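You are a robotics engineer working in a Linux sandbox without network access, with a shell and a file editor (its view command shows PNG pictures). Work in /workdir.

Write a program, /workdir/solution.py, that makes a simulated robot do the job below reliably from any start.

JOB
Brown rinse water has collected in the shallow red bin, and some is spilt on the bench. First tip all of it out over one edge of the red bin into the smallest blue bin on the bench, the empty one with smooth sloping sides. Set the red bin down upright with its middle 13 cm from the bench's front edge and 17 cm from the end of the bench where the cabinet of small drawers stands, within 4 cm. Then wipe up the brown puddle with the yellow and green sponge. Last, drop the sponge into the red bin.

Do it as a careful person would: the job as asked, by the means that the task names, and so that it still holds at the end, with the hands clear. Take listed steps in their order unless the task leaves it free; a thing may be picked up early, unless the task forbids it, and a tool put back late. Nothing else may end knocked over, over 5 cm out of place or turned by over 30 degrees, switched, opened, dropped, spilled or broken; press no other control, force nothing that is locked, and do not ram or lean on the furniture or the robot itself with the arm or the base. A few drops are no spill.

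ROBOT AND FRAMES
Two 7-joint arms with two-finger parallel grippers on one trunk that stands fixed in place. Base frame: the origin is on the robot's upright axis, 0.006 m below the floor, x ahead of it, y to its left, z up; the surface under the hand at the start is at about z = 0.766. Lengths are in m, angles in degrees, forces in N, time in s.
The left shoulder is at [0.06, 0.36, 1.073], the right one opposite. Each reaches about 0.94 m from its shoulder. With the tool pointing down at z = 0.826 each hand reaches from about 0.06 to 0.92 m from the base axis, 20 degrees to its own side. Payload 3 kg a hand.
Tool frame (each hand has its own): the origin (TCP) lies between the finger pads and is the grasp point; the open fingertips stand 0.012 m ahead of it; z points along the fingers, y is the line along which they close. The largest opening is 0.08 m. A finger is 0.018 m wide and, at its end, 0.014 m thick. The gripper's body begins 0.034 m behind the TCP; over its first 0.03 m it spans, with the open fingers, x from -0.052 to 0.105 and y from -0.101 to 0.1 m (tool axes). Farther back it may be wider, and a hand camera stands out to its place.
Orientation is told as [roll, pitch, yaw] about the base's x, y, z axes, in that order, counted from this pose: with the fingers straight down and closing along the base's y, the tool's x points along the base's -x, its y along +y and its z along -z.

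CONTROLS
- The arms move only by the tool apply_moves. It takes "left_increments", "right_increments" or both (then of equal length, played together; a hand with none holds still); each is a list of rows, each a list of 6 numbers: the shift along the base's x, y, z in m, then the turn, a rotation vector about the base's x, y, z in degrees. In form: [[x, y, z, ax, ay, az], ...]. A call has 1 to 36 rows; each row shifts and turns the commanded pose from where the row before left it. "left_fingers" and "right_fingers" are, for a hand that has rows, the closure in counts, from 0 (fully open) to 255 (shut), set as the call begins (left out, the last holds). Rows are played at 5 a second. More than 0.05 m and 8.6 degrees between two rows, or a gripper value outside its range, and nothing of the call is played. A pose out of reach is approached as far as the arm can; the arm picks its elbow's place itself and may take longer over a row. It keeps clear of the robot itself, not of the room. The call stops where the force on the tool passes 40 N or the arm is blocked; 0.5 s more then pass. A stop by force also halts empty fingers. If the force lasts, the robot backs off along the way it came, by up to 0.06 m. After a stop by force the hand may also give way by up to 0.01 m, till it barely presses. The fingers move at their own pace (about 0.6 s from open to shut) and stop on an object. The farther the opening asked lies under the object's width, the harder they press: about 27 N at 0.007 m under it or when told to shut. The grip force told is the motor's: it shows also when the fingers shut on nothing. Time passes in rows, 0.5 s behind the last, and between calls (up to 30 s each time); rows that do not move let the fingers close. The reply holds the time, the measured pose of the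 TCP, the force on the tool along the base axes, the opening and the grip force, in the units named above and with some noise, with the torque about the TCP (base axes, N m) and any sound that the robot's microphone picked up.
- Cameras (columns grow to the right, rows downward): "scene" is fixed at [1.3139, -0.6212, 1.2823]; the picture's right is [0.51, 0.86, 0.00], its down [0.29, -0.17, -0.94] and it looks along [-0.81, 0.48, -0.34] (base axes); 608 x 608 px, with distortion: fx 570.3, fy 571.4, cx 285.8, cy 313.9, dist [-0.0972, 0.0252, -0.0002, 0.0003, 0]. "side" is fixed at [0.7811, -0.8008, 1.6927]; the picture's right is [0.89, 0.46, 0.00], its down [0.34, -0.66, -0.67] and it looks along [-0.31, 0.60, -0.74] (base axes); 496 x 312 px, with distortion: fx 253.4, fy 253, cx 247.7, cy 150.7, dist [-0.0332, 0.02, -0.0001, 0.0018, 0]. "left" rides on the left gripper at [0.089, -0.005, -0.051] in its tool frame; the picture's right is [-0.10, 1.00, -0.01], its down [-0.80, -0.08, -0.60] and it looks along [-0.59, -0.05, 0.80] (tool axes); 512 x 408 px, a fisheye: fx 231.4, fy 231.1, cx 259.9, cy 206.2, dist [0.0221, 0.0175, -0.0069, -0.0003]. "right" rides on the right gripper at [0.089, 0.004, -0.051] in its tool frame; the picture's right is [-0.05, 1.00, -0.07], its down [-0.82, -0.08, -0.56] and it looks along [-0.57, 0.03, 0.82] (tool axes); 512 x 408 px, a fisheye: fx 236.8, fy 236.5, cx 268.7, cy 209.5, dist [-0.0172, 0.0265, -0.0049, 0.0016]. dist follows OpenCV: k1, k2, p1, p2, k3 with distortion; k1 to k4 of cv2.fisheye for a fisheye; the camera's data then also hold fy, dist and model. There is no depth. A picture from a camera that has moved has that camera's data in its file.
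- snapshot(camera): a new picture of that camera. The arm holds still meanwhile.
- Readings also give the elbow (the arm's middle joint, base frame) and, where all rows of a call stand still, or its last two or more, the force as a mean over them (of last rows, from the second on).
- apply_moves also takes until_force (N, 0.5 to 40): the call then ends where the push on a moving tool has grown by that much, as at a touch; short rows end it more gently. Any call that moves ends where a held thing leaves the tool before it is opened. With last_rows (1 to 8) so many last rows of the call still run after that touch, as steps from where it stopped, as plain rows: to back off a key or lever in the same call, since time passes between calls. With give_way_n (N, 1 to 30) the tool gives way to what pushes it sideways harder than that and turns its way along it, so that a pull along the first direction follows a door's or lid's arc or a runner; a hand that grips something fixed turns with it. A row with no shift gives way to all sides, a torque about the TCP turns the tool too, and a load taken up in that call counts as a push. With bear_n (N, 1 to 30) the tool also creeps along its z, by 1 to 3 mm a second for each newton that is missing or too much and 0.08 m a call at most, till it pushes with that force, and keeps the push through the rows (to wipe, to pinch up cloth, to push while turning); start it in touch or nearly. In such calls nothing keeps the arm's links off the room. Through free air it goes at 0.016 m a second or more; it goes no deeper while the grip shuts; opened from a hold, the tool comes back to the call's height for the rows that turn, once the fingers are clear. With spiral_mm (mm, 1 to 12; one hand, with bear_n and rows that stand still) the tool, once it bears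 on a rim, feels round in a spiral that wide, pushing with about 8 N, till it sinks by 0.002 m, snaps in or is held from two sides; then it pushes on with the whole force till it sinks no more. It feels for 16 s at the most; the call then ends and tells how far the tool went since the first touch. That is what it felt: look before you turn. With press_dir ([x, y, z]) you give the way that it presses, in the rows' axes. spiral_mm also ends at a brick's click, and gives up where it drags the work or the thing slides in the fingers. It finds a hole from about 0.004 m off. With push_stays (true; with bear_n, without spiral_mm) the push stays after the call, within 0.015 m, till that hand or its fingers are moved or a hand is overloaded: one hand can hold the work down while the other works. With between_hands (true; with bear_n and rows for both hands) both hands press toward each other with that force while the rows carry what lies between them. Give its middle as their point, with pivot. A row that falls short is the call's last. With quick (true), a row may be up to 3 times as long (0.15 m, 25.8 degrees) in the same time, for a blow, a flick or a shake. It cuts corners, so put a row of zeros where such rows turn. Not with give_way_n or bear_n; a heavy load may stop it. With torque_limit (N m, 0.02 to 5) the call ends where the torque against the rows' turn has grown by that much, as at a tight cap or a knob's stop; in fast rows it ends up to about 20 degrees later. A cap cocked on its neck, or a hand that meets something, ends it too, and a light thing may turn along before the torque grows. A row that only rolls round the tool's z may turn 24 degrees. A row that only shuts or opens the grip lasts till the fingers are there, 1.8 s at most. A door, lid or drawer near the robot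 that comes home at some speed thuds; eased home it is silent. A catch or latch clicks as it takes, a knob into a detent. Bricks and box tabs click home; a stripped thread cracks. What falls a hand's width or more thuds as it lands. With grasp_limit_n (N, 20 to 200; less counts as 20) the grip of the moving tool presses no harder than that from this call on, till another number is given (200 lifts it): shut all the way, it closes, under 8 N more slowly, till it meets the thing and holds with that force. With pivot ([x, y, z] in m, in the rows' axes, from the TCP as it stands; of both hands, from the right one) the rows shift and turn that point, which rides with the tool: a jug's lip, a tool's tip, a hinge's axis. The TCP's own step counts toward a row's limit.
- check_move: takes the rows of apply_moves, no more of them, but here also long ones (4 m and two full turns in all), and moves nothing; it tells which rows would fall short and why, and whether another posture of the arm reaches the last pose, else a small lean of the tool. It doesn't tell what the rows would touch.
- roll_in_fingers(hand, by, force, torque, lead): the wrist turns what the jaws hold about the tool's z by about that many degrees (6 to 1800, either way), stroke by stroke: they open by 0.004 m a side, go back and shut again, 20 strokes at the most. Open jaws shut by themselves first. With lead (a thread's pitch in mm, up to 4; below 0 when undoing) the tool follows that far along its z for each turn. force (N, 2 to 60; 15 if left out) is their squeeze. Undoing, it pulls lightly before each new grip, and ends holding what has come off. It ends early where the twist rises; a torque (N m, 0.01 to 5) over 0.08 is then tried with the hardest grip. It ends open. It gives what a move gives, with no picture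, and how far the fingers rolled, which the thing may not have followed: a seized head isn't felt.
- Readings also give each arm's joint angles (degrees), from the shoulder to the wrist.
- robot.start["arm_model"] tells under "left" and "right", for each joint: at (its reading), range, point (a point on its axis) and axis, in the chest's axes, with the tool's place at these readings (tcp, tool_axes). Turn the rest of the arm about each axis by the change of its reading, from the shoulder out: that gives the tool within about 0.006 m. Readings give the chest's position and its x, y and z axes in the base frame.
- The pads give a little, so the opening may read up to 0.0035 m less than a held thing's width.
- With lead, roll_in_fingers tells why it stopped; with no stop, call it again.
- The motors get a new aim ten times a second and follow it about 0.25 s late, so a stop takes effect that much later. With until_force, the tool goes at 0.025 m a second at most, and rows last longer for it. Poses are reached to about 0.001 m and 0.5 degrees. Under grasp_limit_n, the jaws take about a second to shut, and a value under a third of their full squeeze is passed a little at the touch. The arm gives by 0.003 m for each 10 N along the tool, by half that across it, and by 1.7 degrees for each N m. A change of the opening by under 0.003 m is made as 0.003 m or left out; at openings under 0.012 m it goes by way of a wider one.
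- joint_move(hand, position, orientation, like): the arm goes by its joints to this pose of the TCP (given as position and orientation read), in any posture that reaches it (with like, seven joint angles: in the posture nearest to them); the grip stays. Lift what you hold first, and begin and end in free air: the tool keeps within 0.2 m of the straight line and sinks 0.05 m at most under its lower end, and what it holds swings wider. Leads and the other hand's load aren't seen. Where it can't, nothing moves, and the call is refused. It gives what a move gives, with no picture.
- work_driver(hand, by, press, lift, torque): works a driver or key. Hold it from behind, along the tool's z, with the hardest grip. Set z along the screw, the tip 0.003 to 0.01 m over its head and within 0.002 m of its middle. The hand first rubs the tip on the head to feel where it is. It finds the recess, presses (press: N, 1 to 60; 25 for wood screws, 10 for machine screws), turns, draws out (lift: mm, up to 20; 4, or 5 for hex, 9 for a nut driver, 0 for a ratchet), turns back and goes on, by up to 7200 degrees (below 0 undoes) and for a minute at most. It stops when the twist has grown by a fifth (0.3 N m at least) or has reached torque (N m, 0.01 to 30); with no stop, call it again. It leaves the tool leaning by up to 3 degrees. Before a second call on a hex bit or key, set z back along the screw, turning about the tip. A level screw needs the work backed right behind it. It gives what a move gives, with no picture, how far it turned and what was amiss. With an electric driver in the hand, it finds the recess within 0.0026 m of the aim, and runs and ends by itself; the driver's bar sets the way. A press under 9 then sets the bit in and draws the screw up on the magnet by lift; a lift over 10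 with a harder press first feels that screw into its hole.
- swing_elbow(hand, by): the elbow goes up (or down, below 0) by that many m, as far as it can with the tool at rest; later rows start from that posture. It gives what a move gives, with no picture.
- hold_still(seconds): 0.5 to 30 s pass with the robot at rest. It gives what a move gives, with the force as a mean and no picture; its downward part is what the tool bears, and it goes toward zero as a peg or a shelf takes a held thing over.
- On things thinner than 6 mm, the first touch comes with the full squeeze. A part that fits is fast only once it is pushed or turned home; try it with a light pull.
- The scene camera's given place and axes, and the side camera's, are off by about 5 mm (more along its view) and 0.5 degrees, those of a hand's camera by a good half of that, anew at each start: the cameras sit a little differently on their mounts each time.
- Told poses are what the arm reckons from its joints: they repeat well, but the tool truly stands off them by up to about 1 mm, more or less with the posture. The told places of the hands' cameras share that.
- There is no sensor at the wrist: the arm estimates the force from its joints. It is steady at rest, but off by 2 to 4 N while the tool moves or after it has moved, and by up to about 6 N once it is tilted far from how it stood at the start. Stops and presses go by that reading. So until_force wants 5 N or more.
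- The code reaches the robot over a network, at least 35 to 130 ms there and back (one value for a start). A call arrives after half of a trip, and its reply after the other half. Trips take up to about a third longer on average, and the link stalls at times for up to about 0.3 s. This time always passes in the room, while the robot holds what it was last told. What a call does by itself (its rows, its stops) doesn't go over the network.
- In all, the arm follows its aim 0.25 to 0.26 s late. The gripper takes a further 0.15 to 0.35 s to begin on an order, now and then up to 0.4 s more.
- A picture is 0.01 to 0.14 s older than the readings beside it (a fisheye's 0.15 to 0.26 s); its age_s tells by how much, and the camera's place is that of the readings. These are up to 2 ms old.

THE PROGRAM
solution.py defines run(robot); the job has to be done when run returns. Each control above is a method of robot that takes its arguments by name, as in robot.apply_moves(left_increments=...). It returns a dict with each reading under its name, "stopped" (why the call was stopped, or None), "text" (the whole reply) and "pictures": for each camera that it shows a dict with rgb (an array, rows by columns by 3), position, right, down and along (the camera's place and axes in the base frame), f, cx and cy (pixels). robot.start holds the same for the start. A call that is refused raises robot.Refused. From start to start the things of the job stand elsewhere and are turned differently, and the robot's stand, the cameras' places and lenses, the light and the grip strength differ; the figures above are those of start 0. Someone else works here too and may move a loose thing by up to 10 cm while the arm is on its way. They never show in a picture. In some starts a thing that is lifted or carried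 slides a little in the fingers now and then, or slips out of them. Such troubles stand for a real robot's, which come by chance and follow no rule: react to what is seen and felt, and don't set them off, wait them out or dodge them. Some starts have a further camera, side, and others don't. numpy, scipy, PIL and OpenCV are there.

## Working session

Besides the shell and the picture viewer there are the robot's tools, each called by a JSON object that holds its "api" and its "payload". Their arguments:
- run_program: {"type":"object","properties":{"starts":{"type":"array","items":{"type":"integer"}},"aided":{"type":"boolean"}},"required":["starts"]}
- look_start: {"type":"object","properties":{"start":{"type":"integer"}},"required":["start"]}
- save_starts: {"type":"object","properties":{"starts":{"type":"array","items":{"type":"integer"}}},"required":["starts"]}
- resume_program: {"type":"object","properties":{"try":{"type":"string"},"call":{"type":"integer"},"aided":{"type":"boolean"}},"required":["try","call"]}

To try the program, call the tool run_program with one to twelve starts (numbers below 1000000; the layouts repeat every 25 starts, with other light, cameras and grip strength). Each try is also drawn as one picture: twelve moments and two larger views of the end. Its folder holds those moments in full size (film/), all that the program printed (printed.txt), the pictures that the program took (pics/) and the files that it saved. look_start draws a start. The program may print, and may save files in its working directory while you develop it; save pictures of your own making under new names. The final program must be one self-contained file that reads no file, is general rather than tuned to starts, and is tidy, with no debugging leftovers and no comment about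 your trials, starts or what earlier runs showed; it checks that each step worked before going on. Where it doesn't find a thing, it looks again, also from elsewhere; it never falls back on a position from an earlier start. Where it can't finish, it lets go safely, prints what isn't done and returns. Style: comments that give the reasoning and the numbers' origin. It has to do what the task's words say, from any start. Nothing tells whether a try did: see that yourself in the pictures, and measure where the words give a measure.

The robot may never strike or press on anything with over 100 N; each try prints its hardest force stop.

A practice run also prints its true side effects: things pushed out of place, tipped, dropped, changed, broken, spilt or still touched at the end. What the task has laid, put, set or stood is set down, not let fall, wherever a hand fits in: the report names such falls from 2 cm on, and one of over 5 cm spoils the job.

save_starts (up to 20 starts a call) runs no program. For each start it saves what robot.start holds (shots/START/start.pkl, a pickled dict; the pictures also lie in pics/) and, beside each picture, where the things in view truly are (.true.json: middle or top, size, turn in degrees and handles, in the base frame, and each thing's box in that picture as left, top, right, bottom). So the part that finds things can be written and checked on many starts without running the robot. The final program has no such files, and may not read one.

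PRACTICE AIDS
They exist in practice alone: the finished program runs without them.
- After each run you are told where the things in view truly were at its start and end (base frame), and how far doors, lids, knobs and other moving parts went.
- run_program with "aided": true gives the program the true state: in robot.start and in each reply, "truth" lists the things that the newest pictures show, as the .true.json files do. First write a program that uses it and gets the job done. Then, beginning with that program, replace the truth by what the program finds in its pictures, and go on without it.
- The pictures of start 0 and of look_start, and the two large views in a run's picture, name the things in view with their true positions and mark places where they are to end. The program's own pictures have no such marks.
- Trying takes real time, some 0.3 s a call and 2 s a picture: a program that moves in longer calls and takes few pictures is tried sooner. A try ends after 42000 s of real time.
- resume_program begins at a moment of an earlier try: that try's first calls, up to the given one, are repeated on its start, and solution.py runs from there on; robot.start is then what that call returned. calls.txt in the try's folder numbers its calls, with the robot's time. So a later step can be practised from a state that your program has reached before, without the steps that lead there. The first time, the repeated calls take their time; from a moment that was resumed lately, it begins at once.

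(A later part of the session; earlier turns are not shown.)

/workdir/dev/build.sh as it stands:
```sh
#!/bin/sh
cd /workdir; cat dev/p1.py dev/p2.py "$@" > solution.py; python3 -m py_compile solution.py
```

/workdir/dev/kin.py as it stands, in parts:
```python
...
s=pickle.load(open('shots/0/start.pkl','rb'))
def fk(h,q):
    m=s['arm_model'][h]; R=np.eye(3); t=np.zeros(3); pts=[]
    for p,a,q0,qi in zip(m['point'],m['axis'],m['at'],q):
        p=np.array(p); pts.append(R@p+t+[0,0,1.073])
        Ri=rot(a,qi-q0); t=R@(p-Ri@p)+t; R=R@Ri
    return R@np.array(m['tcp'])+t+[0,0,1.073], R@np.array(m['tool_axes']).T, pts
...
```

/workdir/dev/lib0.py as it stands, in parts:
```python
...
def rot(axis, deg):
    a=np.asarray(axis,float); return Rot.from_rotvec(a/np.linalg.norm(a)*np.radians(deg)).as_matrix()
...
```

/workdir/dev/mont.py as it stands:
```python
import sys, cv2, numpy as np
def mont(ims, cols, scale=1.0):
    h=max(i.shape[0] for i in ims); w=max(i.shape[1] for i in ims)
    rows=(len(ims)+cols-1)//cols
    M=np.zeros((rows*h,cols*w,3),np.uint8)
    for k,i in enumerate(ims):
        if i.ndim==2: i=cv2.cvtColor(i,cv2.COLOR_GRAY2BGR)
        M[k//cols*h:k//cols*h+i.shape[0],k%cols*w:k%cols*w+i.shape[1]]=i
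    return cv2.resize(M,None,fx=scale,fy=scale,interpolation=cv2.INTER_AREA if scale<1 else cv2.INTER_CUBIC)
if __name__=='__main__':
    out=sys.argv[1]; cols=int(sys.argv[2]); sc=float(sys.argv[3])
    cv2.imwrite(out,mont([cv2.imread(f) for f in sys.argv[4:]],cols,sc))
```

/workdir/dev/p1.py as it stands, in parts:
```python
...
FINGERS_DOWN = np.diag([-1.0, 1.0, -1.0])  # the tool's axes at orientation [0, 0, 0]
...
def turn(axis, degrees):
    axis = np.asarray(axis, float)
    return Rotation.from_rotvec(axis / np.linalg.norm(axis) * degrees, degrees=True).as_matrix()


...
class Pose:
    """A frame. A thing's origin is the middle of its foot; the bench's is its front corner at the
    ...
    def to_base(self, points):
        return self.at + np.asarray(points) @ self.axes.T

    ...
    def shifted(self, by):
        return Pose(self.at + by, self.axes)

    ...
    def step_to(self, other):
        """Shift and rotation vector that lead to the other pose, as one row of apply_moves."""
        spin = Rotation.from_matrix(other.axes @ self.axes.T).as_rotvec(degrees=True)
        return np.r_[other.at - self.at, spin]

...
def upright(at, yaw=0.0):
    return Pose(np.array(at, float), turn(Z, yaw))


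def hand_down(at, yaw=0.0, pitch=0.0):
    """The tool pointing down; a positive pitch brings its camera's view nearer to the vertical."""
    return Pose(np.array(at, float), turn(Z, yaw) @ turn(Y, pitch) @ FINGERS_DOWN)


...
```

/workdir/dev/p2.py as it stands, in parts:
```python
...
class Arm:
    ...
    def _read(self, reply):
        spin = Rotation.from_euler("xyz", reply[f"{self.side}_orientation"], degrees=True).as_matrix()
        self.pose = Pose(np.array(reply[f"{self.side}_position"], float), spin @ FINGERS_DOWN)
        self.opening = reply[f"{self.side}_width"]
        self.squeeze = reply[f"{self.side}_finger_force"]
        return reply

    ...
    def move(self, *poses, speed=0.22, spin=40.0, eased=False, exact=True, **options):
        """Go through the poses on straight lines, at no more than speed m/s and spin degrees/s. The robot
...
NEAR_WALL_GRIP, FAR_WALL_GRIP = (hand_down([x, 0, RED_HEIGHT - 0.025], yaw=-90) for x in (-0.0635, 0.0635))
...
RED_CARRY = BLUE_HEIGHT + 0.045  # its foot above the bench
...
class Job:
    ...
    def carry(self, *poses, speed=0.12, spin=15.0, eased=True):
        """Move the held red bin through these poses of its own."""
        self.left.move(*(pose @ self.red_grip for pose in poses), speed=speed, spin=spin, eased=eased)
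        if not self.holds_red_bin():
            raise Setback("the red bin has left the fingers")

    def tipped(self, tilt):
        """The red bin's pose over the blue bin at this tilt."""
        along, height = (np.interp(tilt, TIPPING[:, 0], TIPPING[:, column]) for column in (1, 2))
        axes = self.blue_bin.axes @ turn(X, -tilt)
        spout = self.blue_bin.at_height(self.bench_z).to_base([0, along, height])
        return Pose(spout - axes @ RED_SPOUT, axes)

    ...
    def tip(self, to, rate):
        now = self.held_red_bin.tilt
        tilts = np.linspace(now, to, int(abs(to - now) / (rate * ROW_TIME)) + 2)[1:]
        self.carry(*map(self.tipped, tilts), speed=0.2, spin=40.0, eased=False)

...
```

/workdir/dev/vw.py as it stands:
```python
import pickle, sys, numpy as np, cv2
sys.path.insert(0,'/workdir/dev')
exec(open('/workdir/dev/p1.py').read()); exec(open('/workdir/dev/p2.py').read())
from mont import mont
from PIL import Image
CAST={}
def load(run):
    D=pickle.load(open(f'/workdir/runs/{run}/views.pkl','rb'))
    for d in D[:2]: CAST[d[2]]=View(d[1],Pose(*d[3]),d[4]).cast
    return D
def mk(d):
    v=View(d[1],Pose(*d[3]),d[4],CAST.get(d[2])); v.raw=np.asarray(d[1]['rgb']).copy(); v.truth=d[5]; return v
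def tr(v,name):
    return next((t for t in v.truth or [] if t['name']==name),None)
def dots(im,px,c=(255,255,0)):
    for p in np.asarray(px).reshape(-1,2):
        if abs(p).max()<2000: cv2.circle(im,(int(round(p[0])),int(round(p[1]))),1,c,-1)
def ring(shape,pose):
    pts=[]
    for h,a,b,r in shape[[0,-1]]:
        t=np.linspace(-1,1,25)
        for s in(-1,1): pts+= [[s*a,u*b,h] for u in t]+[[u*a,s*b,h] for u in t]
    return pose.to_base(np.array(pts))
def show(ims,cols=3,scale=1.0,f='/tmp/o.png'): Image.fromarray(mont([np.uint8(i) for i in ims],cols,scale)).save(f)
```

```bash
cd /workdir && python3 - <<'EOF'
import sys,re,glob; sys.path.insert(0,'dev')
from kin import *
print(s['arm_model']['left'])
np.set_printoptions(precision=3,suppress=True,linewidth=200)
for r in sorted(glob.glob('runs/025_*')+glob.glob('runs/031_*')):
    L=open(r+'/log.txt').read()
    m=re.search(r"find_blue_bin \('(\[[^\]]*\]) yaw (\S+)",L); at=np.array(eval(m[1])); Rb=rot(Z,float(m[2]))
    qs=[eval(x) for x in re.findall(r"empty(?:>tip)? l .* q (\[[^\]]*\])",L)]
    out=[]
    for q in qs[2:4]:
        p,R,pts=fk('left',q); out.append(f"el {(pts[3]-at)@Rb} w {(pts[5]-at)@Rb} j7 {(pts[6]-at)@Rb}")
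    print(r[-8:],m[2],*out)
EOF
```

```text
{'at': [7.97, -20.36, 8.22, 110.73, 2.79, 89.43, 15.63], 'range': [[-164.0, 164.0], [-99.0, 99.0], [-164.0, 164.0], [6.0, 174.0], [-164.0, 164.0], [-33.0, 179.0], [-209.0, 119.0]], 'point': [[0.06, 0.36, 0.0], [0.06, 0.36, 0.0], [-0.0489, 0.3752, 0.2963], [0.0253, 0.3529, 0.3247], [0.3947, 0.2451, 0.4033], [0.3947, 0.2451, 0.4033], [0.4795, 0.2215, 0.2963]], 'axis': [[0.0, 0.0, -1.0], [0.1387, 0.9903, 0.0], [0.3445, -0.0482, -0.9375], [0.2701, 0.9616, 0.0498], [-0.9628, 0.2699, 0.0098], [0.2699, 0.9629, 0.0012], [-0.0005, -0.0011, 1.0]], 'slides': [False, False, False, False, False, False, False], 'tcp': [0.4795, 0.2216, 0.1963], 'tool_axes': [[-1.0, 0.0006, -0.0005], [0.0006, 1.0, 0.0011], [0.0005, 0.0011, -1.0]]}
start100 -1.6 el [-0.195  0.49   0.406] w [-0.147  0.108  0.33 ] j7 [-0.059  0.007  0.292] el [-0.214  0.58   0.263] w [-0.104  0.205  0.302] j7 [-0.066  0.08   0.256]
start105 -1.4 el [-0.217  0.48   0.42 ] w [-0.146  0.099  0.352] j7 [-0.064  0.003  0.296] el [-0.245  0.574  0.26 ] w [-0.112  0.206  0.291] j7 [-0.061  0.083  0.253]
start126 -3.3 el [-0.207  0.49   0.407] w [-0.15   0.108  0.336] j7 [-0.062  0.008  0.297] el [-0.233  0.578  0.26 ] w [-0.107  0.208  0.296] j7 [-0.058  0.085  0.254]
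start127 -4.9 el [-0.293  0.463  0.423] w [-0.15   0.107  0.337] j7 [-0.065  0.009  0.289] el [-0.311  0.545  0.306] w [-0.127  0.198  0.289] j7 [-0.067  0.077  0.256]
start128 10.6 el [-0.506  0.214  0.46 ] w [-0.146  0.104  0.348] j7 [-0.065  0.006  0.292] el [-0.264  0.344  0.629] w [-0.09   0.21   0.304] j7 [-0.063  0.084  0.254]
start129 -7.6 el [-0.238  0.483  0.411] w [-0.149  0.108  0.335] j7 [-0.061  0.008  0.298] el [-0.262  0.571  0.267] w [-0.115  0.208  0.291] j7 [-0.058  0.086  0.257]
start131 -10.6 el [-0.304  0.451  0.411] w [-0.148  0.099  0.333] j7 [-0.059 -0.002  0.301] el [-0.326  0.53   0.288] w [-0.126  0.192  0.275] j7 [-0.06   0.073  0.25 ]
start132 -0.7 el [-0.196  0.484  0.425] w [-0.136  0.1    0.373] j7 [-0.064  0.008  0.298] el [-0.228  0.579  0.312] w [-0.101  0.207  0.305] j7 [-0.068  0.082  0.256]
start136 5.1 el [-0.224  0.484  0.412] w [-0.155  0.104  0.34 ] j7 [-0.07   0.004  0.296] el [-0.247  0.574  0.255] w [-0.117  0.205  0.29 ] j7 [-0.061  0.084  0.251]
start137 0.3 el [-0.168  0.493  0.397] w [-0.155  0.106  0.336] j7 [-0.07   0.004  0.294] el [-0.201  0.586  0.269] w [-0.092  0.21   0.307] j7 [-0.061  0.085  0.257]
_start84 -0.3 el [-0.216  0.488  0.408] w [-0.149  0.108  0.334] j7 [-0.062  0.008  0.294] el [-0.234  0.578  0.26 ] w [-0.107  0.208  0.297] j7 [-0.059  0.086  0.255]
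_start85 10.7 el [-0.152  0.493  0.399] w [-0.155  0.109  0.317] j7 [-0.068  0.004  0.294] el [-0.215  0.509  0.52 ] w [-0.082  0.205  0.31 ] j7 [-0.066  0.078  0.257]
start128 10.6 el [-0.211  0.311  0.625] w [0.011 0.089 0.389] j7 [0.064 0.004 0.294] el [-0.178  0.312  0.619] w [0.031 0.212 0.302] j7 [0.065 0.087 0.251]
start303 10.8 el [-0.208  0.314  0.627] w [0.013 0.09  0.391] j7 [0.066 0.005 0.296] el [-0.171  0.317  0.621] w [0.034 0.209 0.304] j7 [0.066 0.083 0.255]
```

```bash
cd /workdir && cat > dev/e8.py <<'EOF'

# experiment: the pouring path with an empty hand, for made-up places of the blue bin
def _fk(robot,q):
    m=robot.start['arm_model']['left']; P=Pose(np.array([0,0,1.073]),np.eye(3)); pts=[]
    for p,a,q0,qi in zip(m['point'],m['axis'],m['at'],q):
        pts.append(P.to_base(p)); R=turn(a,qi-q0); P=P@Pose(p-R@p,R)
    return pts
_read0=Arm._read
def _read1(s,r): s.q=r[s.side+'_joint angles']; s.t=r['time_s']; return _read0(s,r)
Arm._read=_read1
Job.holds_red_bin=lambda s:True
def run(robot):
    np.set_printoptions(precision=2,suppress=True)
    job=Job(robot); L=job.left; job.bench=upright([.48,.56,.80])
    job.right.move(Pose(np.array([.42,-.55,1.25]), turn(X, 30) @ FINGERS_DOWN))
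    k=int(round(robot.start['left_position'][0]*1e4))
    cases=CASES[k]
    for (x,y,yaw) in cases:
        job.blue_bin=upright([x,y,.8],yaw); job.red_grip=FAR_WALL_GRIP if x<.45 else NEAR_WALL_GRIP
        for legs,swings in PLANS:
            job.carry(upright([x,y+.4,.8+RED_CARRY]),speed=.22,spin=40,eased=False); L._read(robot.swing_elbow(hand='left',by=.3))
            job.carry(job.tipped(0)); out=''; t0=L.t
            try:
                for a,b in zip(legs,legs[1:]):
                    if a in swings:
                        p=L.pose; t=L.t; L._read(robot.swing_elbow(hand='left',by=.3)); d=p.step_to(L.pose); out+=f" S({L.t-t:.1f}s {np.linalg.norm(d[:3])*1e3:.0f}mm {np.linalg.norm(d[3:]):.1f})"
                    job.tip(b,rate=12 if b<=45 else 6); P=_fk(robot,L.q); out+=f" {b}:{[round(q) for q in L.q[2:]]} w{P[5][2]-.8:.2f}".replace(', ',',')
                out+=f" el{P[3][2]-.8:.2f} {L.t-t0:.0f}s"
            except Setback as e: out+=str(e)
            print((x,y,yaw),out)
            job.tip(0,rate=25)
EOF
python3 - <<'EOF'
import pickle
ks=[int(round(pickle.load(open(f'/workdir/shots/{s}/start.pkl','rb'))['left_position'][0]*1e4)) for s in (0,1,2)]
C=dict(zip(ks,[[(.6,-.007,13),(.55,.05,20)],[(.54,-.12,-12),(.62,-.06,0)],[(.37,.065,10.6),(.52,-.08,15)]]))
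open('/workdir/dev/e8.py','a').write(f"CASES={C}\nPLANS=[((0,45,75,106),()),((0,45,75,106),(0,)),((0,45,75,106),(0,45)),((0,25,45,75,106),(0,25,45))]\n")
EOF
sh dev/build.sh dev/e8.py
```

```text
(no output)
```

{"api": "run_program", "payload": {"starts": [0,1,2], "aided": true}}

```text
start 0: the program ran to its end; ended at 277 s after 71 calls; force stops 0; side effects: sponge was laid on the spill, not wiped over it; picture: runs/039_start0/film.png
truly, at the start (base frame, m): red reject bin middle [0.555, 0.256, 0.804], turned 95.0 degrees; small blue parts bin middle [0.551, -0.086, 0.831], turned -92.0 degrees; packing bench front top [0.542, -0.449, 0.766], turned -93.0 degrees; sponge middle [0.619, -0.518, 0.783]
truly, at the end (base frame, m): red reject bin middle [0.555, 0.256, 0.804], turned 95.0 degrees; small blue parts bin middle [0.551, -0.086, 0.831], turned -92.0 degrees; packing bench front top [0.542, -0.449, 0.766], turned -93.0 degrees; sponge middle [0.619, -0.518, 0.783]; scale power key middle [0.733, 0.195, 0.83], slid to -0.0 (shut 0.0, open 0.002); blue shaft crate middle [0.876, -0.139, 0.846], turned -93.0 degrees; steel shaft middle [0.864, -0.057, 0.794], turned 4.0 degrees; steel shaft middle [0.876, -0.086, 0.792], turned 2.0 degrees; steel shaft middle [0.855, -0.194, 0.789], turned 0.0 degrees; steel shaft middle [0.871, -0.101, 0.785], turned -24.0 degrees; steel shaft middle [0.874, -0.038, 0.785], turned -5.0 degrees; steel shaft middle [0.879, -0.122, 0.791], turned -7.0 degrees; steel shaft middle [0.876, -0.021, 0.785], turned -1.0 degrees; tare key middle [0.733, 0.241, 0.83], slid to -0.0 (shut 0.0, open 0.002); steel shaft middle [0.881, -0.049, 0.785], turned -5.0 degrees; steel shaft middle [0.882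, -0.135, 0.79], turned -5.0 degrees
truly, parts that move: tare key slides from 0 (shut) to 2 (open) mm: -0 at the start, -0 to -0 on the way, -0 at the end; scale power key slides from 0 (shut) to 2 (open) mm: -0 at the start, -0 to -0 on the way, -0 at the end
(0.6, -0.007, 13)  45:[31,106,40,18,-70] w0.37 75:[70,114,104,19,-144] w0.39 106:[75,129,114,55,-168] w0.31 el0.50 16s
(0.6, -0.007, 13)  S(0.9s 0mm 0.0) 45:[33,106,37,17,-68] w0.37 75:[76,113,102,14,-146] w0.39 106:[80,129,110,48,-172] w0.31 el0.47 17s
(0.6, -0.007, 13)  S(0.8s 0mm 0.1) 45:[34,106,37,18,-68] w0.37 S(0.9s 0mm 0.0) 75:[78,113,101,12,-148] w0.39 106:[82,128,109,44,-172] w0.31 el0.45 18s
(0.6, -0.007, 13)  S(0.8s 0mm 0.0) 25:[16,97,11,38,-41] w0.40 S(0.9s 0mm 0.1) 45:[34,106,37,18,-67] w0.37 S(0.9s 0mm 0.1) 75:[80,113,101,10,-150] w0.40 106:[83,128,108,41,-174] w0.31 el0.44 19s
(0.55, 0.05, 20)  45:[33,119,54,13,-75] w0.37 75:[41,129,124,38,-142] w0.39 106:[34,147,136,83,-159] w0.30 el0.59 16s
(0.55, 0.05, 20)  S(0.9s 0mm 0.0) 45:[36,119,50,12,-73] w0.37 75:[49,129,124,37,-143] w0.39 106:[41,147,136,83,-158] w0.30 el0.59 17s
(0.55, 0.05, 20)  S(0.9s 0mm 0.1) 45:[40,119,49,12,-71] w0.37 S(0.9s 0mm 0.1) 75:[55,129,125,36,-144] w0.39 106:[48,147,136,82,-159] w0.30 el0.59 18s
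(0.55, 0.05, 20)  S(0.9s 0mm 0.1) 25:[22,113,11,32,-36] w0.40 S(0.9s 0mm 0.0) 45:[43,120,48,10,-72] w0.37 S(0.8s 0mm 0.1) 75:[64,129,124,35,-144] w0.39 106:[56,147,135,82,-159] w0.30 el0.59 20s

start 1: the program ran to its end; ended at 274 s after 71 calls; force stops 0; side effects: sponge was laid on the spill, not wiped over it; picture: runs/039_start1/film.png
truly, at the start (base frame, m): red reject bin middle [0.546, 0.387, 0.792], turned -94.0 degrees; small blue parts bin middle [0.543, -0.07, 0.819], turned -93.0 degrees; packing bench front top [0.515, -0.412, 0.755], turned -95.0 degrees; sponge middle [0.455, -0.496, 0.771]; scale power key middle [0.722, 0.225, 0.819], slid to -0.0 (shut 0.0, open 0.002); tare key middle [0.725, 0.271, 0.819], slid to -0.0 (shut 0.0, open 0.002)
truly, at the end (base frame, m): red reject bin middle [0.546, 0.387, 0.792], turned -94.0 degrees; small blue parts bin middle [0.543, -0.07, 0.819], turned -93.0 degrees; packing bench front top [0.515, -0.412, 0.755], turned -95.0 degrees; sponge middle [0.455, -0.496, 0.771]; ring gauge middle [0.704, -0.373, 0.761], turned -140.0 degrees; blue shaft crate middle [0.86, -0.114, 0.834], turned -95.0 degrees; steel shaft middle [0.838, -0.168, 0.777], turned -2.0 degrees; steel shaft middle [0.825, -0.25, 0.773], turned -12.0 degrees; steel shaft middle [0.856, -0.231, 0.773], turned -5.0 degrees; steel shaft middle [0.86, -0.216, 0.773], turned -7.0 degrees; steel shaft middle [0.871, -0.16, 0.783], turned -5.0 degrees; steel shaft middle [0.85, -0.271, 0.773], turned -10.0 degrees; steel shaft middle [0.869, -0.201, 0.778], turned -6.0 degrees; steel shaft middle [0.864, -0.097, 0.779], turned -9.0 degrees; steel shaft middle [0.867, -0.111, 0.778], turned -8.0 degrees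; steel shaft middle [0.857, -0.076, 0.773], turned -27.0 degrees
truly, parts that move: scale power key slides from 0 (shut) to 2 (open) mm: -0 at the start, -0 to -0 on the way, -0 at the end; tare key slides from 0 (shut) to 2 (open) mm: -0 at the start, -0 to -0 on the way, -0 at the end
(0.54, -0.12, -12)  45:[45,104,32,27,-76] w0.38 75:[76,114,68,24,-124] w0.37 106:[83,122,76,40,-150] w0.30 el0.39 16s
(0.54, -0.12, -12)  S(0.9s 0mm 0.0) 45:[44,105,33,27,-77] w0.38 75:[76,114,68,24,-123] w0.37 106:[83,122,76,39,-149] w0.30 el0.39 17s
(0.54, -0.12, -12)  S(0.9s 0mm 0.0) 45:[44,104,32,27,-76] w0.38 S(1.0s 0mm 0.1) 75:[55,113,86,40,-128] w0.37 106:[59,121,99,69,-150] w0.30 el0.51 18s
(0.54, -0.12, -12)  S(0.8s 0mm 0.0) 25:[22,96,14,43,-56] w0.40 S(0.9s 0mm 0.0) 45:[36,104,39,30,-80] w0.38 S(1.3s 1mm 0.0) 75:[25,113,94,50,-128] w0.38 106:[24,122,110,84,-147] w0.29 el0.54 20s
(0.62, -0.06, 0)  45:[13,96,49,33,-81] w0.38 75:[26,108,97,45,-128] w0.37 106:[27,119,114,80,-148] w0.30 el0.53 16s
(0.62, -0.06, 0)  S(0.9s 0mm 0.1) 45:[15,96,47,33,-80] w0.38 75:[26,108,96,44,-128] w0.37 106:[27,119,114,80,-148] w0.30 el0.53 17s
(0.62, -0.06, 0)  S(0.9s 0mm 0.0) 45:[15,96,48,32,-81] w0.38 S(0.9s 0mm 0.1) 75:[30,108,95,44,-128] w0.37 106:[31,119,113,78,-149] w0.30 el0.53 18s
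(0.62, -0.06, 0)  S(0.8s 0mm 0.0) 25:[3,87,21,47,-56] w0.41 S(0.9s 0mm 0.1) 45:[16,96,47,32,-80] w0.38 S(0.9s 0mm 0.0) 75:[32,108,95,43,-128] w0.37 106:[33,119,112,78,-149] w0.30 el0.53 19s

start 2: the program crashed; ended at 168 s after 43 calls; force stops 0; side effects: sponge was laid on the spill, not wiped over it; picture: runs/039_start2/film.png
truly, at the start (base frame, m): red reject bin middle [0.621, 0.373, 0.801], turned 113.0 degrees; small blue parts bin middle [0.616, -0.058, 0.828], turned -95.0 degrees; packing bench front top [0.608, -0.42, 0.763], turned -92.0 degrees; sponge middle [0.603, -0.562, 0.779]; tare key middle [0.824, 0.267, 0.827], slid to -0.0 (shut 0.0, open 0.002); scale power key middle [0.834, 0.223, 0.827], slid to -0.0 (shut 0.0, open 0.002)
truly, at the end (base frame, m): red reject bin middle [0.621, 0.373, 0.801], turned 113.0 degrees; small blue parts bin middle [0.616, -0.058, 0.828], turned -95.0 degrees; packing bench front top [0.608, -0.42, 0.763], turned -92.0 degrees; sponge middle [0.603, -0.562, 0.779]
truly, parts that move: tare key slides from 0 (shut) to 2 (open) mm: -0 at the start, -0 to -0 on the way, -0 at the end; scale power key slides from 0 (shut) to 2 (open) mm: -0 at the start, -0 to -0 on the way, -0 at the end
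(0.37, 0.065, 10.6)  45:[19,132,71,24,-94] w0.40 75:[11,144,114,50,-138] w0.38 106:[0,156,121,92,-154] w0.30 el0.60 16s
(0.37, 0.065, 10.6)  S(0.9s 0mm 0.1) 45:[20,132,71,24,-94] w0.40 75:[12,144,114,50,-136] w0.38 106:[1,157,121,92,-154] w0.30 el0.60 17s
(0.37, 0.065, 10.6)  S(0.9s 0mm 0.0) 45:[21,132,70,24,-93] w0.39 S(1.0s 0mm 0.1) 75:[13,144,115,50,-138] w0.38 106:[2,157,121,92,-155] w0.30 el0.60 18s
(0.37, 0.065, 10.6)  S(1.0s 0mm 0.0) 25:[20,129,26,32,-55] w0.41 S(0.9s 0mm 0.0) 45:[21,132,72,23,-94] w0.39 S(0.9s 1mm 0.1) 75:[13,144,114,50,-136] w0.39 106:[2,157,121,92,-154] w0.30 el0.60 20s
(0.52, -0.08, 15)  45:[40,108,11,8,-38] w0.34 75:[76,127,-4,-27,-54] w0.27 106:[81,136,-38,-33,-68] w0.20 el0.21 16s
Traceback (most recent call last):
  File "solution.py", line 1211, in run
    job.tip(0,rate=25)
    ~~~~~~~^^^^^^^^^^^
  File "solution.py", line 874, in tip
    self.carry(*map(self.tipped, tilts), speed=0.2, spin=40.0, eased=False)
    ~~~~~~~~~~^^^^^^^^^^^^^^^^^^^^^^^^^^^^^^^^^^^^^^^^^^^^^^^^^^^^^^^^^^^^^
  File "solution.py", line 856, in carry
    self.left.move(*(pose @ self.red_grip for pose in poses), speed=speed, spin=spin, eased=eased)
    ~~~~~~~~~~~~~~^^^^^^^^^^^^^^^^^^^^^^^^^^^^^^^^^^^^^^^^^^^^^^^^^^^^^^^^^^^^^^^^^^^^^^^^^^^^^^^^
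  File "solution.py", line 624, in move
    self._confirm(poses[-1])
    ~~~~~~~~~~~~~^^^^^^^^^^^
  File "solution.py", line 629, in _confirm
    raise Setback(f"the {self.side} hand did not get to {pose.at.round(3)}")
<run_path>.Setback: the left hand did not get to [ 0.49 -0.21  1.02]
```

```bash
cd /workdir && cat > dev/armsim.py <<'EOF'
import os; os.environ['OMP_NUM_THREADS']=os.environ['OPENBLAS_NUM_THREADS']='1'
exec(open('/workdir/dev/vw.py').read())
import re,glob
M=pickle.load(open('/workdir/shots/0/start.pkl','rb'))['arm_model']['left']
PT,AX,AT,RG=np.array(M['point']),np.array(M['axis']),np.radians(M['at']),np.radians(M['range'])
AX/=np.linalg.norm(AX,axis=1,keepdims=True)
K=[np.cross(np.eye(3),a) for a in AX]
def fk(q):
    R=np.eye(3); t=np.array([0,0,1.073]); P=[];A=[]
    for p,a,k,d in zip(PT,AX,K,q-AT):
        P.append(R@p+t); A.append(R@a); Ri=np.eye(3)+np.sin(d)*k+(1-np.cos(d))*k@k; t=R@(p-Ri@p)+t; R=R@Ri
    return Pose(R@M['tcp']+t,R@np.array(M['tool_axes']).T),np.array(P),np.array(A)
def follow(q,poses,W=np.ones(7),lam=1e-4,trace=None):
    q=q.copy()
    for T in poses:
        for it in range(3):
            E,P,A=fk(q); e=np.r_[T.at-E.at,cv2.Rodrigues(T.axes@E.axes.T)[0].ravel()]
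            J=np.r_[np.cross(A,E.at-P).T,A.T]; w=W.copy()
            for _ in range(2):
                dq=w*(J.T@np.linalg.solve(J*w@J.T+lam*np.eye(6),e)); bad=(q+dq<RG[:,0])|(q+dq>RG[:,1])
                if not bad.any(): break
                w=np.where(bad,1e-4,w)
            q=np.clip(q+dq,*RG.T)
        if trace is not None: trace.append(q.copy())
    return q
def line(a,b,n=12):
    d=a.step_to(b); return [Pose(a.at+d[:3]*k,Rotation.from_rotvec(d[3:]*k,degrees=True).as_matrix()@a.axes) for k in np.linspace(0,1,n+1)[1:]]
def mkjob(at,yaw):
    j=Job.__new__(Job); j.bench=upright(at); j.blue_bin=upright(at,yaw); j.red_grip=FAR_WALL_GRIP if at[0]<.45 else NEAR_WALL_GRIP
    j.left=Arm.__new__(Arm); j.left.side='left'; return j
def tips(j,a,b): return [j.tipped(t)@j.red_grip for t in np.linspace(a,b,int(abs(b-a)/3)+2)[1:]]
if __name__=='__main__':
  for r in sorted(glob.glob('runs/025_*')+glob.glob('runs/031_*')):
    L=open(r+'/log.txt').read()
    m=re.search(r"find_blue_bin \('(\[[^\]]*\]) yaw (\S+)",L); j=mkjob(eval(m[1]),float(m[2]))
    qs=[np.radians(eval(x)) for x in re.findall(r"empty(?:>tip)? l .* q (\[[^\]]*\])",L)]
    q0=np.radians(eval(re.findall(r"empty>take l .* q (\[[^\]]*\])",L)[-1]))
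    q=follow(q0,line(fk(q0)[0],j.tipped(0)@j.red_grip)); out=[np.degrees(q-qs[0]).round().astype(int)[[2,4]]]
    for (a,b),t in zip(((0,45),(45,75.7),(75.7,106)),qs[1:]):
        q=follow(q,tips(j,a,b)); out.append(np.degrees(q-t).round().astype(int)[[1,2,4,5]])
    print(r[-8:],np.degrees(q0).round(),*out)
EOF
python3 dev/armsim.py
```

```text
start100 [ 11. -11.   3. 144.   1.  47. -71.] [0 0] [ 0  1 -1 -1] [1 1 0 0] [-2 -1  3  2]
start105 [  2. -12.  -2. 146.   0.  46. -62.] [0 0] [1 1 0 0] [ 0  0 -1  0] [ 0  0  0 -1]
start126 [  0. -15.  -4. 148.  -1.  47. -97.] [ 1 -1] [ 1  1 -2 -1] [ 0  0 -1  0] [-1  0  3  1]
start127 [ -2.  -1.   4. 134.   0.  47. -66.] [0 0] [0 0 0 0] [ 0  0 -1  0] [  8   1 -14  -4]
start128 [ -71.  -71.   52.  168.   50.   79. -136.] [4 1] [ 4  4 -2  8] [ 11   5 -10  10] [-22  85  12  28]
start129 [  6.  -9.   0. 144.   0.  46. -54.] [0 0] [ 1  2 -2 -1] [ 1  0 -2  0] [-1  0  1  0]
start131 [ -7.  -6.   7. 140.   1.  47. -90.] [ 1 -1] [ 0  3 -1 -1] [1 0 0 0] [  5   1 -10  -3]
start132 [   8.  -23.   -6.  157.   -3.   45. -106.] [1 0] [ 1  2 -3 -1] [ 0 -1 -6  0] [  7   1 -12  -6]
start136 [ -9.  -4.   2. 136.   0.  49. -98.] [ 1 -1] [ 1  1 -2  0] [0 0 0 0] [-3  0  6  2]
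start137 [  -3.  -10.   -2.  142.    0.   48. -101.] [ 2 -1] [ 0  1 -2 -1] [-1  0  0  0] [ 1  0 -2  0]
_start84 [  5. -11.   0. 144.   0.  48. -65.] [ 0 -1] [0 1 1 0] [0 0 0 0] [-2 -1  2  1]
_start85 [ -2.  -6.   2. 140.   1.  46. -85.] [1 0] [0 0 0 0] [0 1 3 0] [ 53  21 -32 -46]
start128 [ 23. -26. -42. 151. -23.  51. -76.] [-2  0] [ 0 -3  1  0] [ 0 -3 -1  0] [ 0 -4  0  0]
start303 [ 14. -23. -34. 152. -16.  49. -82.] [-3  1] [-1 -3  1  0] [ 0 -4  1  1] [ 0 -4  0  0]
```

```bash
cd /workdir && cat > /tmp/t.py <<'EOF'
__name__='x'
exec(open('/workdir/dev/armsim.py').read())
Q0=[np.radians(q) for q in ([11,-11,3,144,1,47,-71],[-7,-6,7,140,1,47,-90],[8,-23,-6,157,-3,45,-106],[-20,-6,22,140,3,47,-90])]
for x,y in ((.37,.065),(.45,-.05),(.5,-.15),(.52,-.08),(.55,.05),(.6,-.007),(.62,-.12),(.68,.05)):
    az=np.degrees(np.arctan2(x-.06,.36-y)); out=''
    for mg in (35,40,45,50,55,60,65,70,75):
        j=mkjob([x,y,.76],az-mg); R=[]
        for q0 in Q0:
            q=follow(q0,line(fk(q0)[0],j.tipped(0)@j.red_grip)); T=[]; q=follow(q,tips(j,0,106),trace=T); T=np.array(T)
            P=np.array([fk(t)[1] for t in T]); R.append((P[:,5,2].min()-.76,P[:,3,2].min()-.76,np.degrees(T[:,5].min())))
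        w,e,q6=np.min(R,0); out+=f" |{mg}({az-mg:3.0f}) w{w*100:.0f} e{e*100:.0f} q{q6:3.0f}"
    print(f"{x:.2f} {y:5.2f}",out)
EOF
python3 /tmp/t.py; cat dev/stands.py
```

```text
0.37  0.07  |35( 11) w30 e50 q  5 |40(  6) w30 e55 q 17 |45(  1) w30 e62 q 22 |50( -4) w30 e61 q 26 |55( -9) w30 e60 q 30 |60(-14) w30 e60 q 33 |65(-19) w30 e59 q 36 |70(-24) w30 e58 q 39 |75(-29) w30 e58 q 42
0.45 -0.05  |35(  9) w18 e24 q-33 |40(  4) w16 e24 q-33 |45( -1) w14 e23 q-26 |50( -6) w14 e24 q-27 |55(-11) w27 e26 q -5 |60(-16) w28 e26 q  2 |65(-21) w27 e27 q 10 |70(-26) w28 e35 q 21 |75(-31) w29 e49 q 36
0.50 -0.15  |35(  6) w16 e24 q-33 |40(  1) w14 e24 q-30 |45( -4) w14 e24 q-32 |50( -9) w25 e26 q -5 |55(-14) w27 e26 q  2 |60(-19) w27 e27 q 10 |65(-24) w26 e26 q 16 |70(-29) w26 e27 q 23 |75(-34) w25 e26 q 29
0.52 -0.08  |35( 11) w17 e24 q-33 |40(  6) w15 e24 q-31 |45(  1) w14 e25 q-31 |50( -4) w25 e27 q -8 |55( -9) w26 e26 q -0 |60(-14) w27 e26 q  7 |65(-19) w27 e26 q 13 |70(-24) w26 e27 q 20 |75(-29) w26 e29 q 28
0.55  0.05  |35( 23) w18 e24 q-33 |40( 18) w16 e24 q-30 |45( 13) w14 e24 q-28 |50(  8) w14 e24 q-29 |55(  3) w29 e26 q -4 |60( -2) w28 e26 q  4 |65( -7) w29 e35 q 17 |70(-12) w29 e48 q 31 |75(-17) w29 e54 q 37
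0.60 -0.01  |35( 21) w16 e24 q-33 |40( 16) w15 e24 q-31 |45( 11) w14 e24 q-33 |50(  6) w26 e26 q -6 |55(  1) w27 e26 q  1 |60( -4) w27 e26 q  8 |65( -9) w27 e27 q 15 |70(-14) w26 e28 q 23 |75(-19) w27 e33 q 30
0.62 -0.12  |35( 14) w14 e22 q-32 |40(  9) w14 e25 q-33 |45(  4) w25 e26 q -6 |50( -1) w26 e27 q  1 |55( -6) w27 e27 q  8 |60(-11) w27 e26 q 15 |65(-16) w26 e27 q 22 |70(-21) w25 e26 q 29 |75(-26) w25 e28 q 35
0.68  0.05  |35( 28) w15 e25 q-33 |40( 23) w14 e24 q-30 |45( 18) w19 e25 q-11 |50( 13) w27 e27 q -3 |55(  8) w27 e26 q  4 |60(  3) w27 e27 q 11 |65( -2) w26 e27 q 19 |70( -7) w26 e29 q 26 |75(-12) w27 e33 q 33
import json,glob,os,numpy as np,pickle
R={}
for p in glob.glob('/workdir/shots/*'):
    n=int(os.path.basename(p)); T={}
    for f in glob.glob(p+'/**/*.true.json',recursive=True):
        j=json.load(open(f)); j=j if isinstance(j,list) else j.get('things',j)
        for t in j: T[t['name']]=t
    b=T.get('packing bench front'); 
    if b: R[n]=np.r_[b['top'][:2],b['yaw']]
    else: print('no bench',n)
same=0
for n in sorted(R):
    d=R[n]-R.get(n%25,np.nan)
    if n>=25:
        if np.abs(d).max()<.002: same+=1
        else: print(n,n%25,R[n],d.round(3))
print('same',same)
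```

```bash
cd /workdir && cat > /tmp/t.py <<'EOF'
__name__='x'
exec(open('/workdir/dev/armsim.py').read())
def posture(T,q3):
    q=follow(AT,line(fk(AT)[0],T,25))
    for a in np.linspace(q[2],np.radians(q3),15):
        q[0]-=a-q[2]; q[2]=a; q=follow(q,[T,T],W=np.array([1,1,1e-9,1,1,1,1.]))
    return q
for (x,y),(rx,ry) in (((.52,-.08),(.56,.25)),((.51,-.075),(.57,.41)),((.55,.05),(.5,.48)),((.6,-.007),(.585,.38)),((.62,-.06),(.64,.37)),((.54,-.03),(.49,.32))):
  az=np.degrees(np.arctan2(x-.06,.36-y))
  for q3 in (0,-30,-60,-90):
    red=upright([rx,ry,.76],10); T=red@hand_down([0,.05,.255],-90); q=posture(T,q3); qa=q
    for P in (red@NEAR_WALL_GRIP,red.shifted(Z*RED_CARRY)@NEAR_WALL_GRIP): q=follow(q,line(fk(q)[0],P))
    q0=q; out=''
    for mg in (25,30,35,40,45,50,55):
        j=mkjob([x,y,.76],az-mg)
        q=qb=follow(q0,line(fk(q0)[0],j.tipped(0)@j.red_grip)); T=[]; q=follow(q,tips(j,0,106),trace=T); T=np.array(T)
        P=np.array([fk(t)[1] for t in T]); w,e,q6=(P[:,5,2].min()-.76,P[:,3,2].min()-.76,np.degrees(T[:,5].min()))
        out+=f"|{mg}({az-mg:3.0f}) w{w*100:.0f} e{e*100:.0f} q{q6:3.0f}"
    print(f"{x:.2f} {y:5.2f}",np.degrees(qa[:3]).round(),np.degrees(q0[:3]).round(),np.degrees(qb[:3]).round(),out)
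EOF
python3 /tmp/t.py
```

```text
0.52 -0.08 [ 7. -5. -0.] [12. -9.  4.] [36. 26. 22.] |25( 21) w26 e33 q-33|30( 16) w18 e24 q-33|35( 11) w17 e24 q-33|40(  6) w15 e25 q-30|45(  1) w14 e25 q-30|50( -4) w30 e27 q -7|55( -9) w29 e27 q  4
0.52 -0.08 [ 37.  -6. -30.] [ 43. -10. -28.] [62. 25. -8.] |25( 21) w17 e24 q-33|30( 16) w18 e24 q-33|35( 11) w31 e54 q  6|40(  6) w31 e55 q 14|45(  1) w30 e55 q 20|50( -4) w30 e56 q 25|55( -9) w30 e57 q 30
0.52 -0.08 [ 68. -10. -60.] [ 74. -17. -59.] [ 89.  31. -40.] |25( 21) w31 e51 q 13|30( 16) w30 e52 q 18|35( 11) w30 e52 q 22|40(  6) w30 e53 q 26|45(  1) w30 e54 q 31|50( -4) w30 e55 q 34|55( -9) w30 e56 q 38
0.52 -0.08 [ 95.  19. -90.] [ 126.   24. -111.] [102.  40. -59.] |25( 21) w30 e48 q 23|30( 16) w30 e49 q 27|35( 11) w30 e50 q 31|40(  6) w30 e51 q 35|45(  1) w30 e51 q 39|50( -4) w30 e52 q 42|55( -9) w29 e53 q 46
0.51 -0.07 [-11.  -2.  -0.] [ -8. -10.   3.] [27. 26. 32.] |25( 21) w21 e41 q-33|30( 16) w18 e24 q-33|35( 11) w17 e24 q-33|40(  6) w15 e25 q-31|45(  1) w14 e24 q-28|50( -4) w28 e27 q -8|55( -9) w29 e26 q -1
0.51 -0.07 [ 19.  -3. -30.] [ 23. -11. -28.] [53. 23.  3.] |25( 21) w20 e25 q-33|30( 16) w18 e24 q-33|35( 11) w17 e24 q-33|40(  6) w31 e51 q -0|45(  1) w31 e56 q 15|50( -4) w30 e57 q 21|55( -9) w30 e57 q 26
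0.51 -0.07 [ 49.  -5. -60.] [ 52. -18. -57.] [ 79.  25. -27.] |25( 21) w31 e53 q  5|30( 16) w31 e53 q 11|35( 11) w30 e54 q 16|40(  6) w30 e55 q 21|45(  1) w30 e56 q 26|50( -4) w30 e56 q 30|55( -9) w30 e57 q 34
0.51 -0.07 [ 79.   0. -90.] [ 112.   21. -117.] [107.  42. -64.] |25( 21) w30 e49 q 25|30( 16) w30 e49 q 29|35( 11) w30 e50 q 33|40(  6) w30 e51 q 37|45(  1) w30 e51 q 40|50( -4) w30 e52 q 44|55( -9) w29 e53 q 47
0.55  0.05 [-21. -10.  -0.] [-19. -20.   3.] [10. 19. 38.] |25( 33) w11 e35 q-33|30( 28) w18 e24 q-33|35( 23) w18 e24 q-33|40( 18) w16 e26 q-33|45( 13) w14 e24 q-27|50(  8) w20 e25 q-12|55(  3) w29 e26 q -4
0.55  0.05 [  9. -12. -30.] [ 11. -22. -28.] [41. 15.  4.] |25( 33) w13 e27 q-33|30( 28) w18 e24 q-33|35( 23) w31 e57 q -3|40( 18) w31 e58 q 11|45( 13) w30 e59 q 17|50(  8) w30 e59 q 22|55(  3) w30 e60 q 27
0.55  0.05 [ 40. -21. -60.] [ 35. -31. -52.] [ 71.  17. -28.] |25( 33) w31 e56 q  5|30( 28) w31 e57 q 11|35( 23) w30 e57 q 16|40( 18) w30 e58 q 20|45( 13) w30 e58 q 24|50(  8) w30 e59 q 28|55(  3) w30 e59 q 32
0.55  0.05 [ 68.   1. -90.] [ 112.   32. -127.] [109.  43. -75.] |25( 33) w30 e50 q 29|30( 28) w30 e50 q 33|35( 23) w30 e51 q 36|40( 18) w30 e52 q 39|45( 13) w30 e52 q 42|50(  8) w30 e53 q 45|55(  3) w30 e54 q 47
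0.60 -0.01 [-8. -1. -0.] [-4. -8.  3.] [26. 29. 23.] |25( 31) w17 e24 q-33|30( 26) w18 e24 q-33|35( 21) w16 e24 q-33|40( 16) w15 e25 q-31|45( 11) w14 e24 q-28|50(  6) w29 e27 q -6|55(  1) w29 e27 q  3
0.60 -0.01 [ 22.  -1. -30.] [ 27.  -9. -28.] [50. 28. -6.] |25( 31) w21 e23 q-33|30( 26) w18 e24 q-33|35( 21) w31 e52 q -4|40( 16) w31 e53 q 11|45( 11) w30 e54 q 19|50(  6) w30 e55 q 24|55(  1) w30 e56 q 29
0.60 -0.01 [ 53.  -2. -60.] [ 57. -14. -58.] [ 73.  32. -34.] |25( 31) w31 e50 q 11|30( 26) w30 e50 q 16|35( 21) w30 e51 q 21|40( 16) w30 e52 q 25|45( 11) w30 e53 q 30|50(  6) w30 e54 q 34|55(  1) w30 e55 q 38
0.60 -0.01 [ 82.  -1. -90.] [ 65. -18. -66.] [ 81.  35. -44.] |25( 31) w30 e49 q 16|30( 26) w30 e50 q 21|35( 21) w30 e50 q 25|40( 16) w30 e51 q 29|45( 11) w30 e52 q 33|50(  6) w30 e53 q 37|55(  1) w30 e54 q 41
0.62 -0.06 [-6.  8. -0.] [-2.  1.  2.] [33. 38. 20.] |25( 28) w18 e25 q-33|30( 23) w17 e24 q-33|35( 18) w15 e24 q-31|40( 13) w14 e25 q-30|45(  8) w28 e27 q -9|50(  3) w29 e27 q -2|55( -2) w28 e27 q  6
0.62 -0.06 [ 23.   9. -30.] [ 29.   1. -29.] [53. 37. -8.] |25( 28) w18 e25 q-33|30( 23) w17 e24 q-33|35( 18) w31 e46 q -9|40( 13) w31 e49 q 11|45(  8) w30 e50 q 19|50(  3) w30 e51 q 25|55( -2) w30 e52 q 30
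0.62 -0.06 [ 51.  15. -60.] [ 66.   3. -66.] [ 73.  42. -37.] |25( 28) w31 e43 q 14|30( 23) w30 e44 q 19|35( 18) w30 e46 q 24|40( 13) w30 e47 q 29|45(  8) w30 e48 q 33|50(  3) w30 e49 q 38|55( -2) w29 e51 q 42
0.62 -0.06 [ 68.  52. -90.] [ 84.  52. -94.] [ 91.  65. -76.] |25( 28) w30 e39 q 41|30( 23) w29 e40 q 46|35( 18) w29 e41 q 50|40( 13) w29 e41 q 54|45(  8) w29 e42 q 58|50(  3) w29 e43 q 62|55( -2) w29 e43 q 65
0.54 -0.03 [ -1. -18.  -0.] [  3. -24.   5.] [26. 24. 28.] |25( 26) w26 e34 q-33|30( 21) w18 e24 q-33|35( 16) w17 e24 q-33|40( 11) w15 e24 q-30|45(  6) w14 e24 q-28|50(  1) w30 e27 q -9|55( -4) w29 e26 q -0
0.54 -0.03 [ 29. -20. -30.] [ 35. -27. -28.] [59. 22. -9.] |25( 26) w25 e35 q-33|30( 21) w31 e54 q -9|35( 16) w31 e55 q  8|40( 11) w30 e56 q 15|45(  6) w30 e57 q 20|50(  1) w30 e57 q 25|55( -4) w30 e58 q 30
0.54 -0.03 [ 61. -35. -60.] [ 57. -36. -50.] [ 87.  27. -41.] |25( 26) w31 e52 q 12|30( 21) w30 e53 q 17|35( 16) w30 e54 q 21|40( 11) w30 e55 q 25|45(  6) w30 e55 q 30|50(  1) w30 e56 q 33|55( -4) w30 e57 q 37
0.54 -0.03 [120. -66. -90.] [ 67. -44. -59.] [164. -99. -59.] |25( 26) w30 e51 q 18|30( 21) w30 e53 q 18|35( 16) w30 e53 q 26|40( 11) w30 e52 q 34|45(  6) w14 e24 q-29|50(  1) w21 e25 q -6|55( -4) w23 e25 q  2
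```

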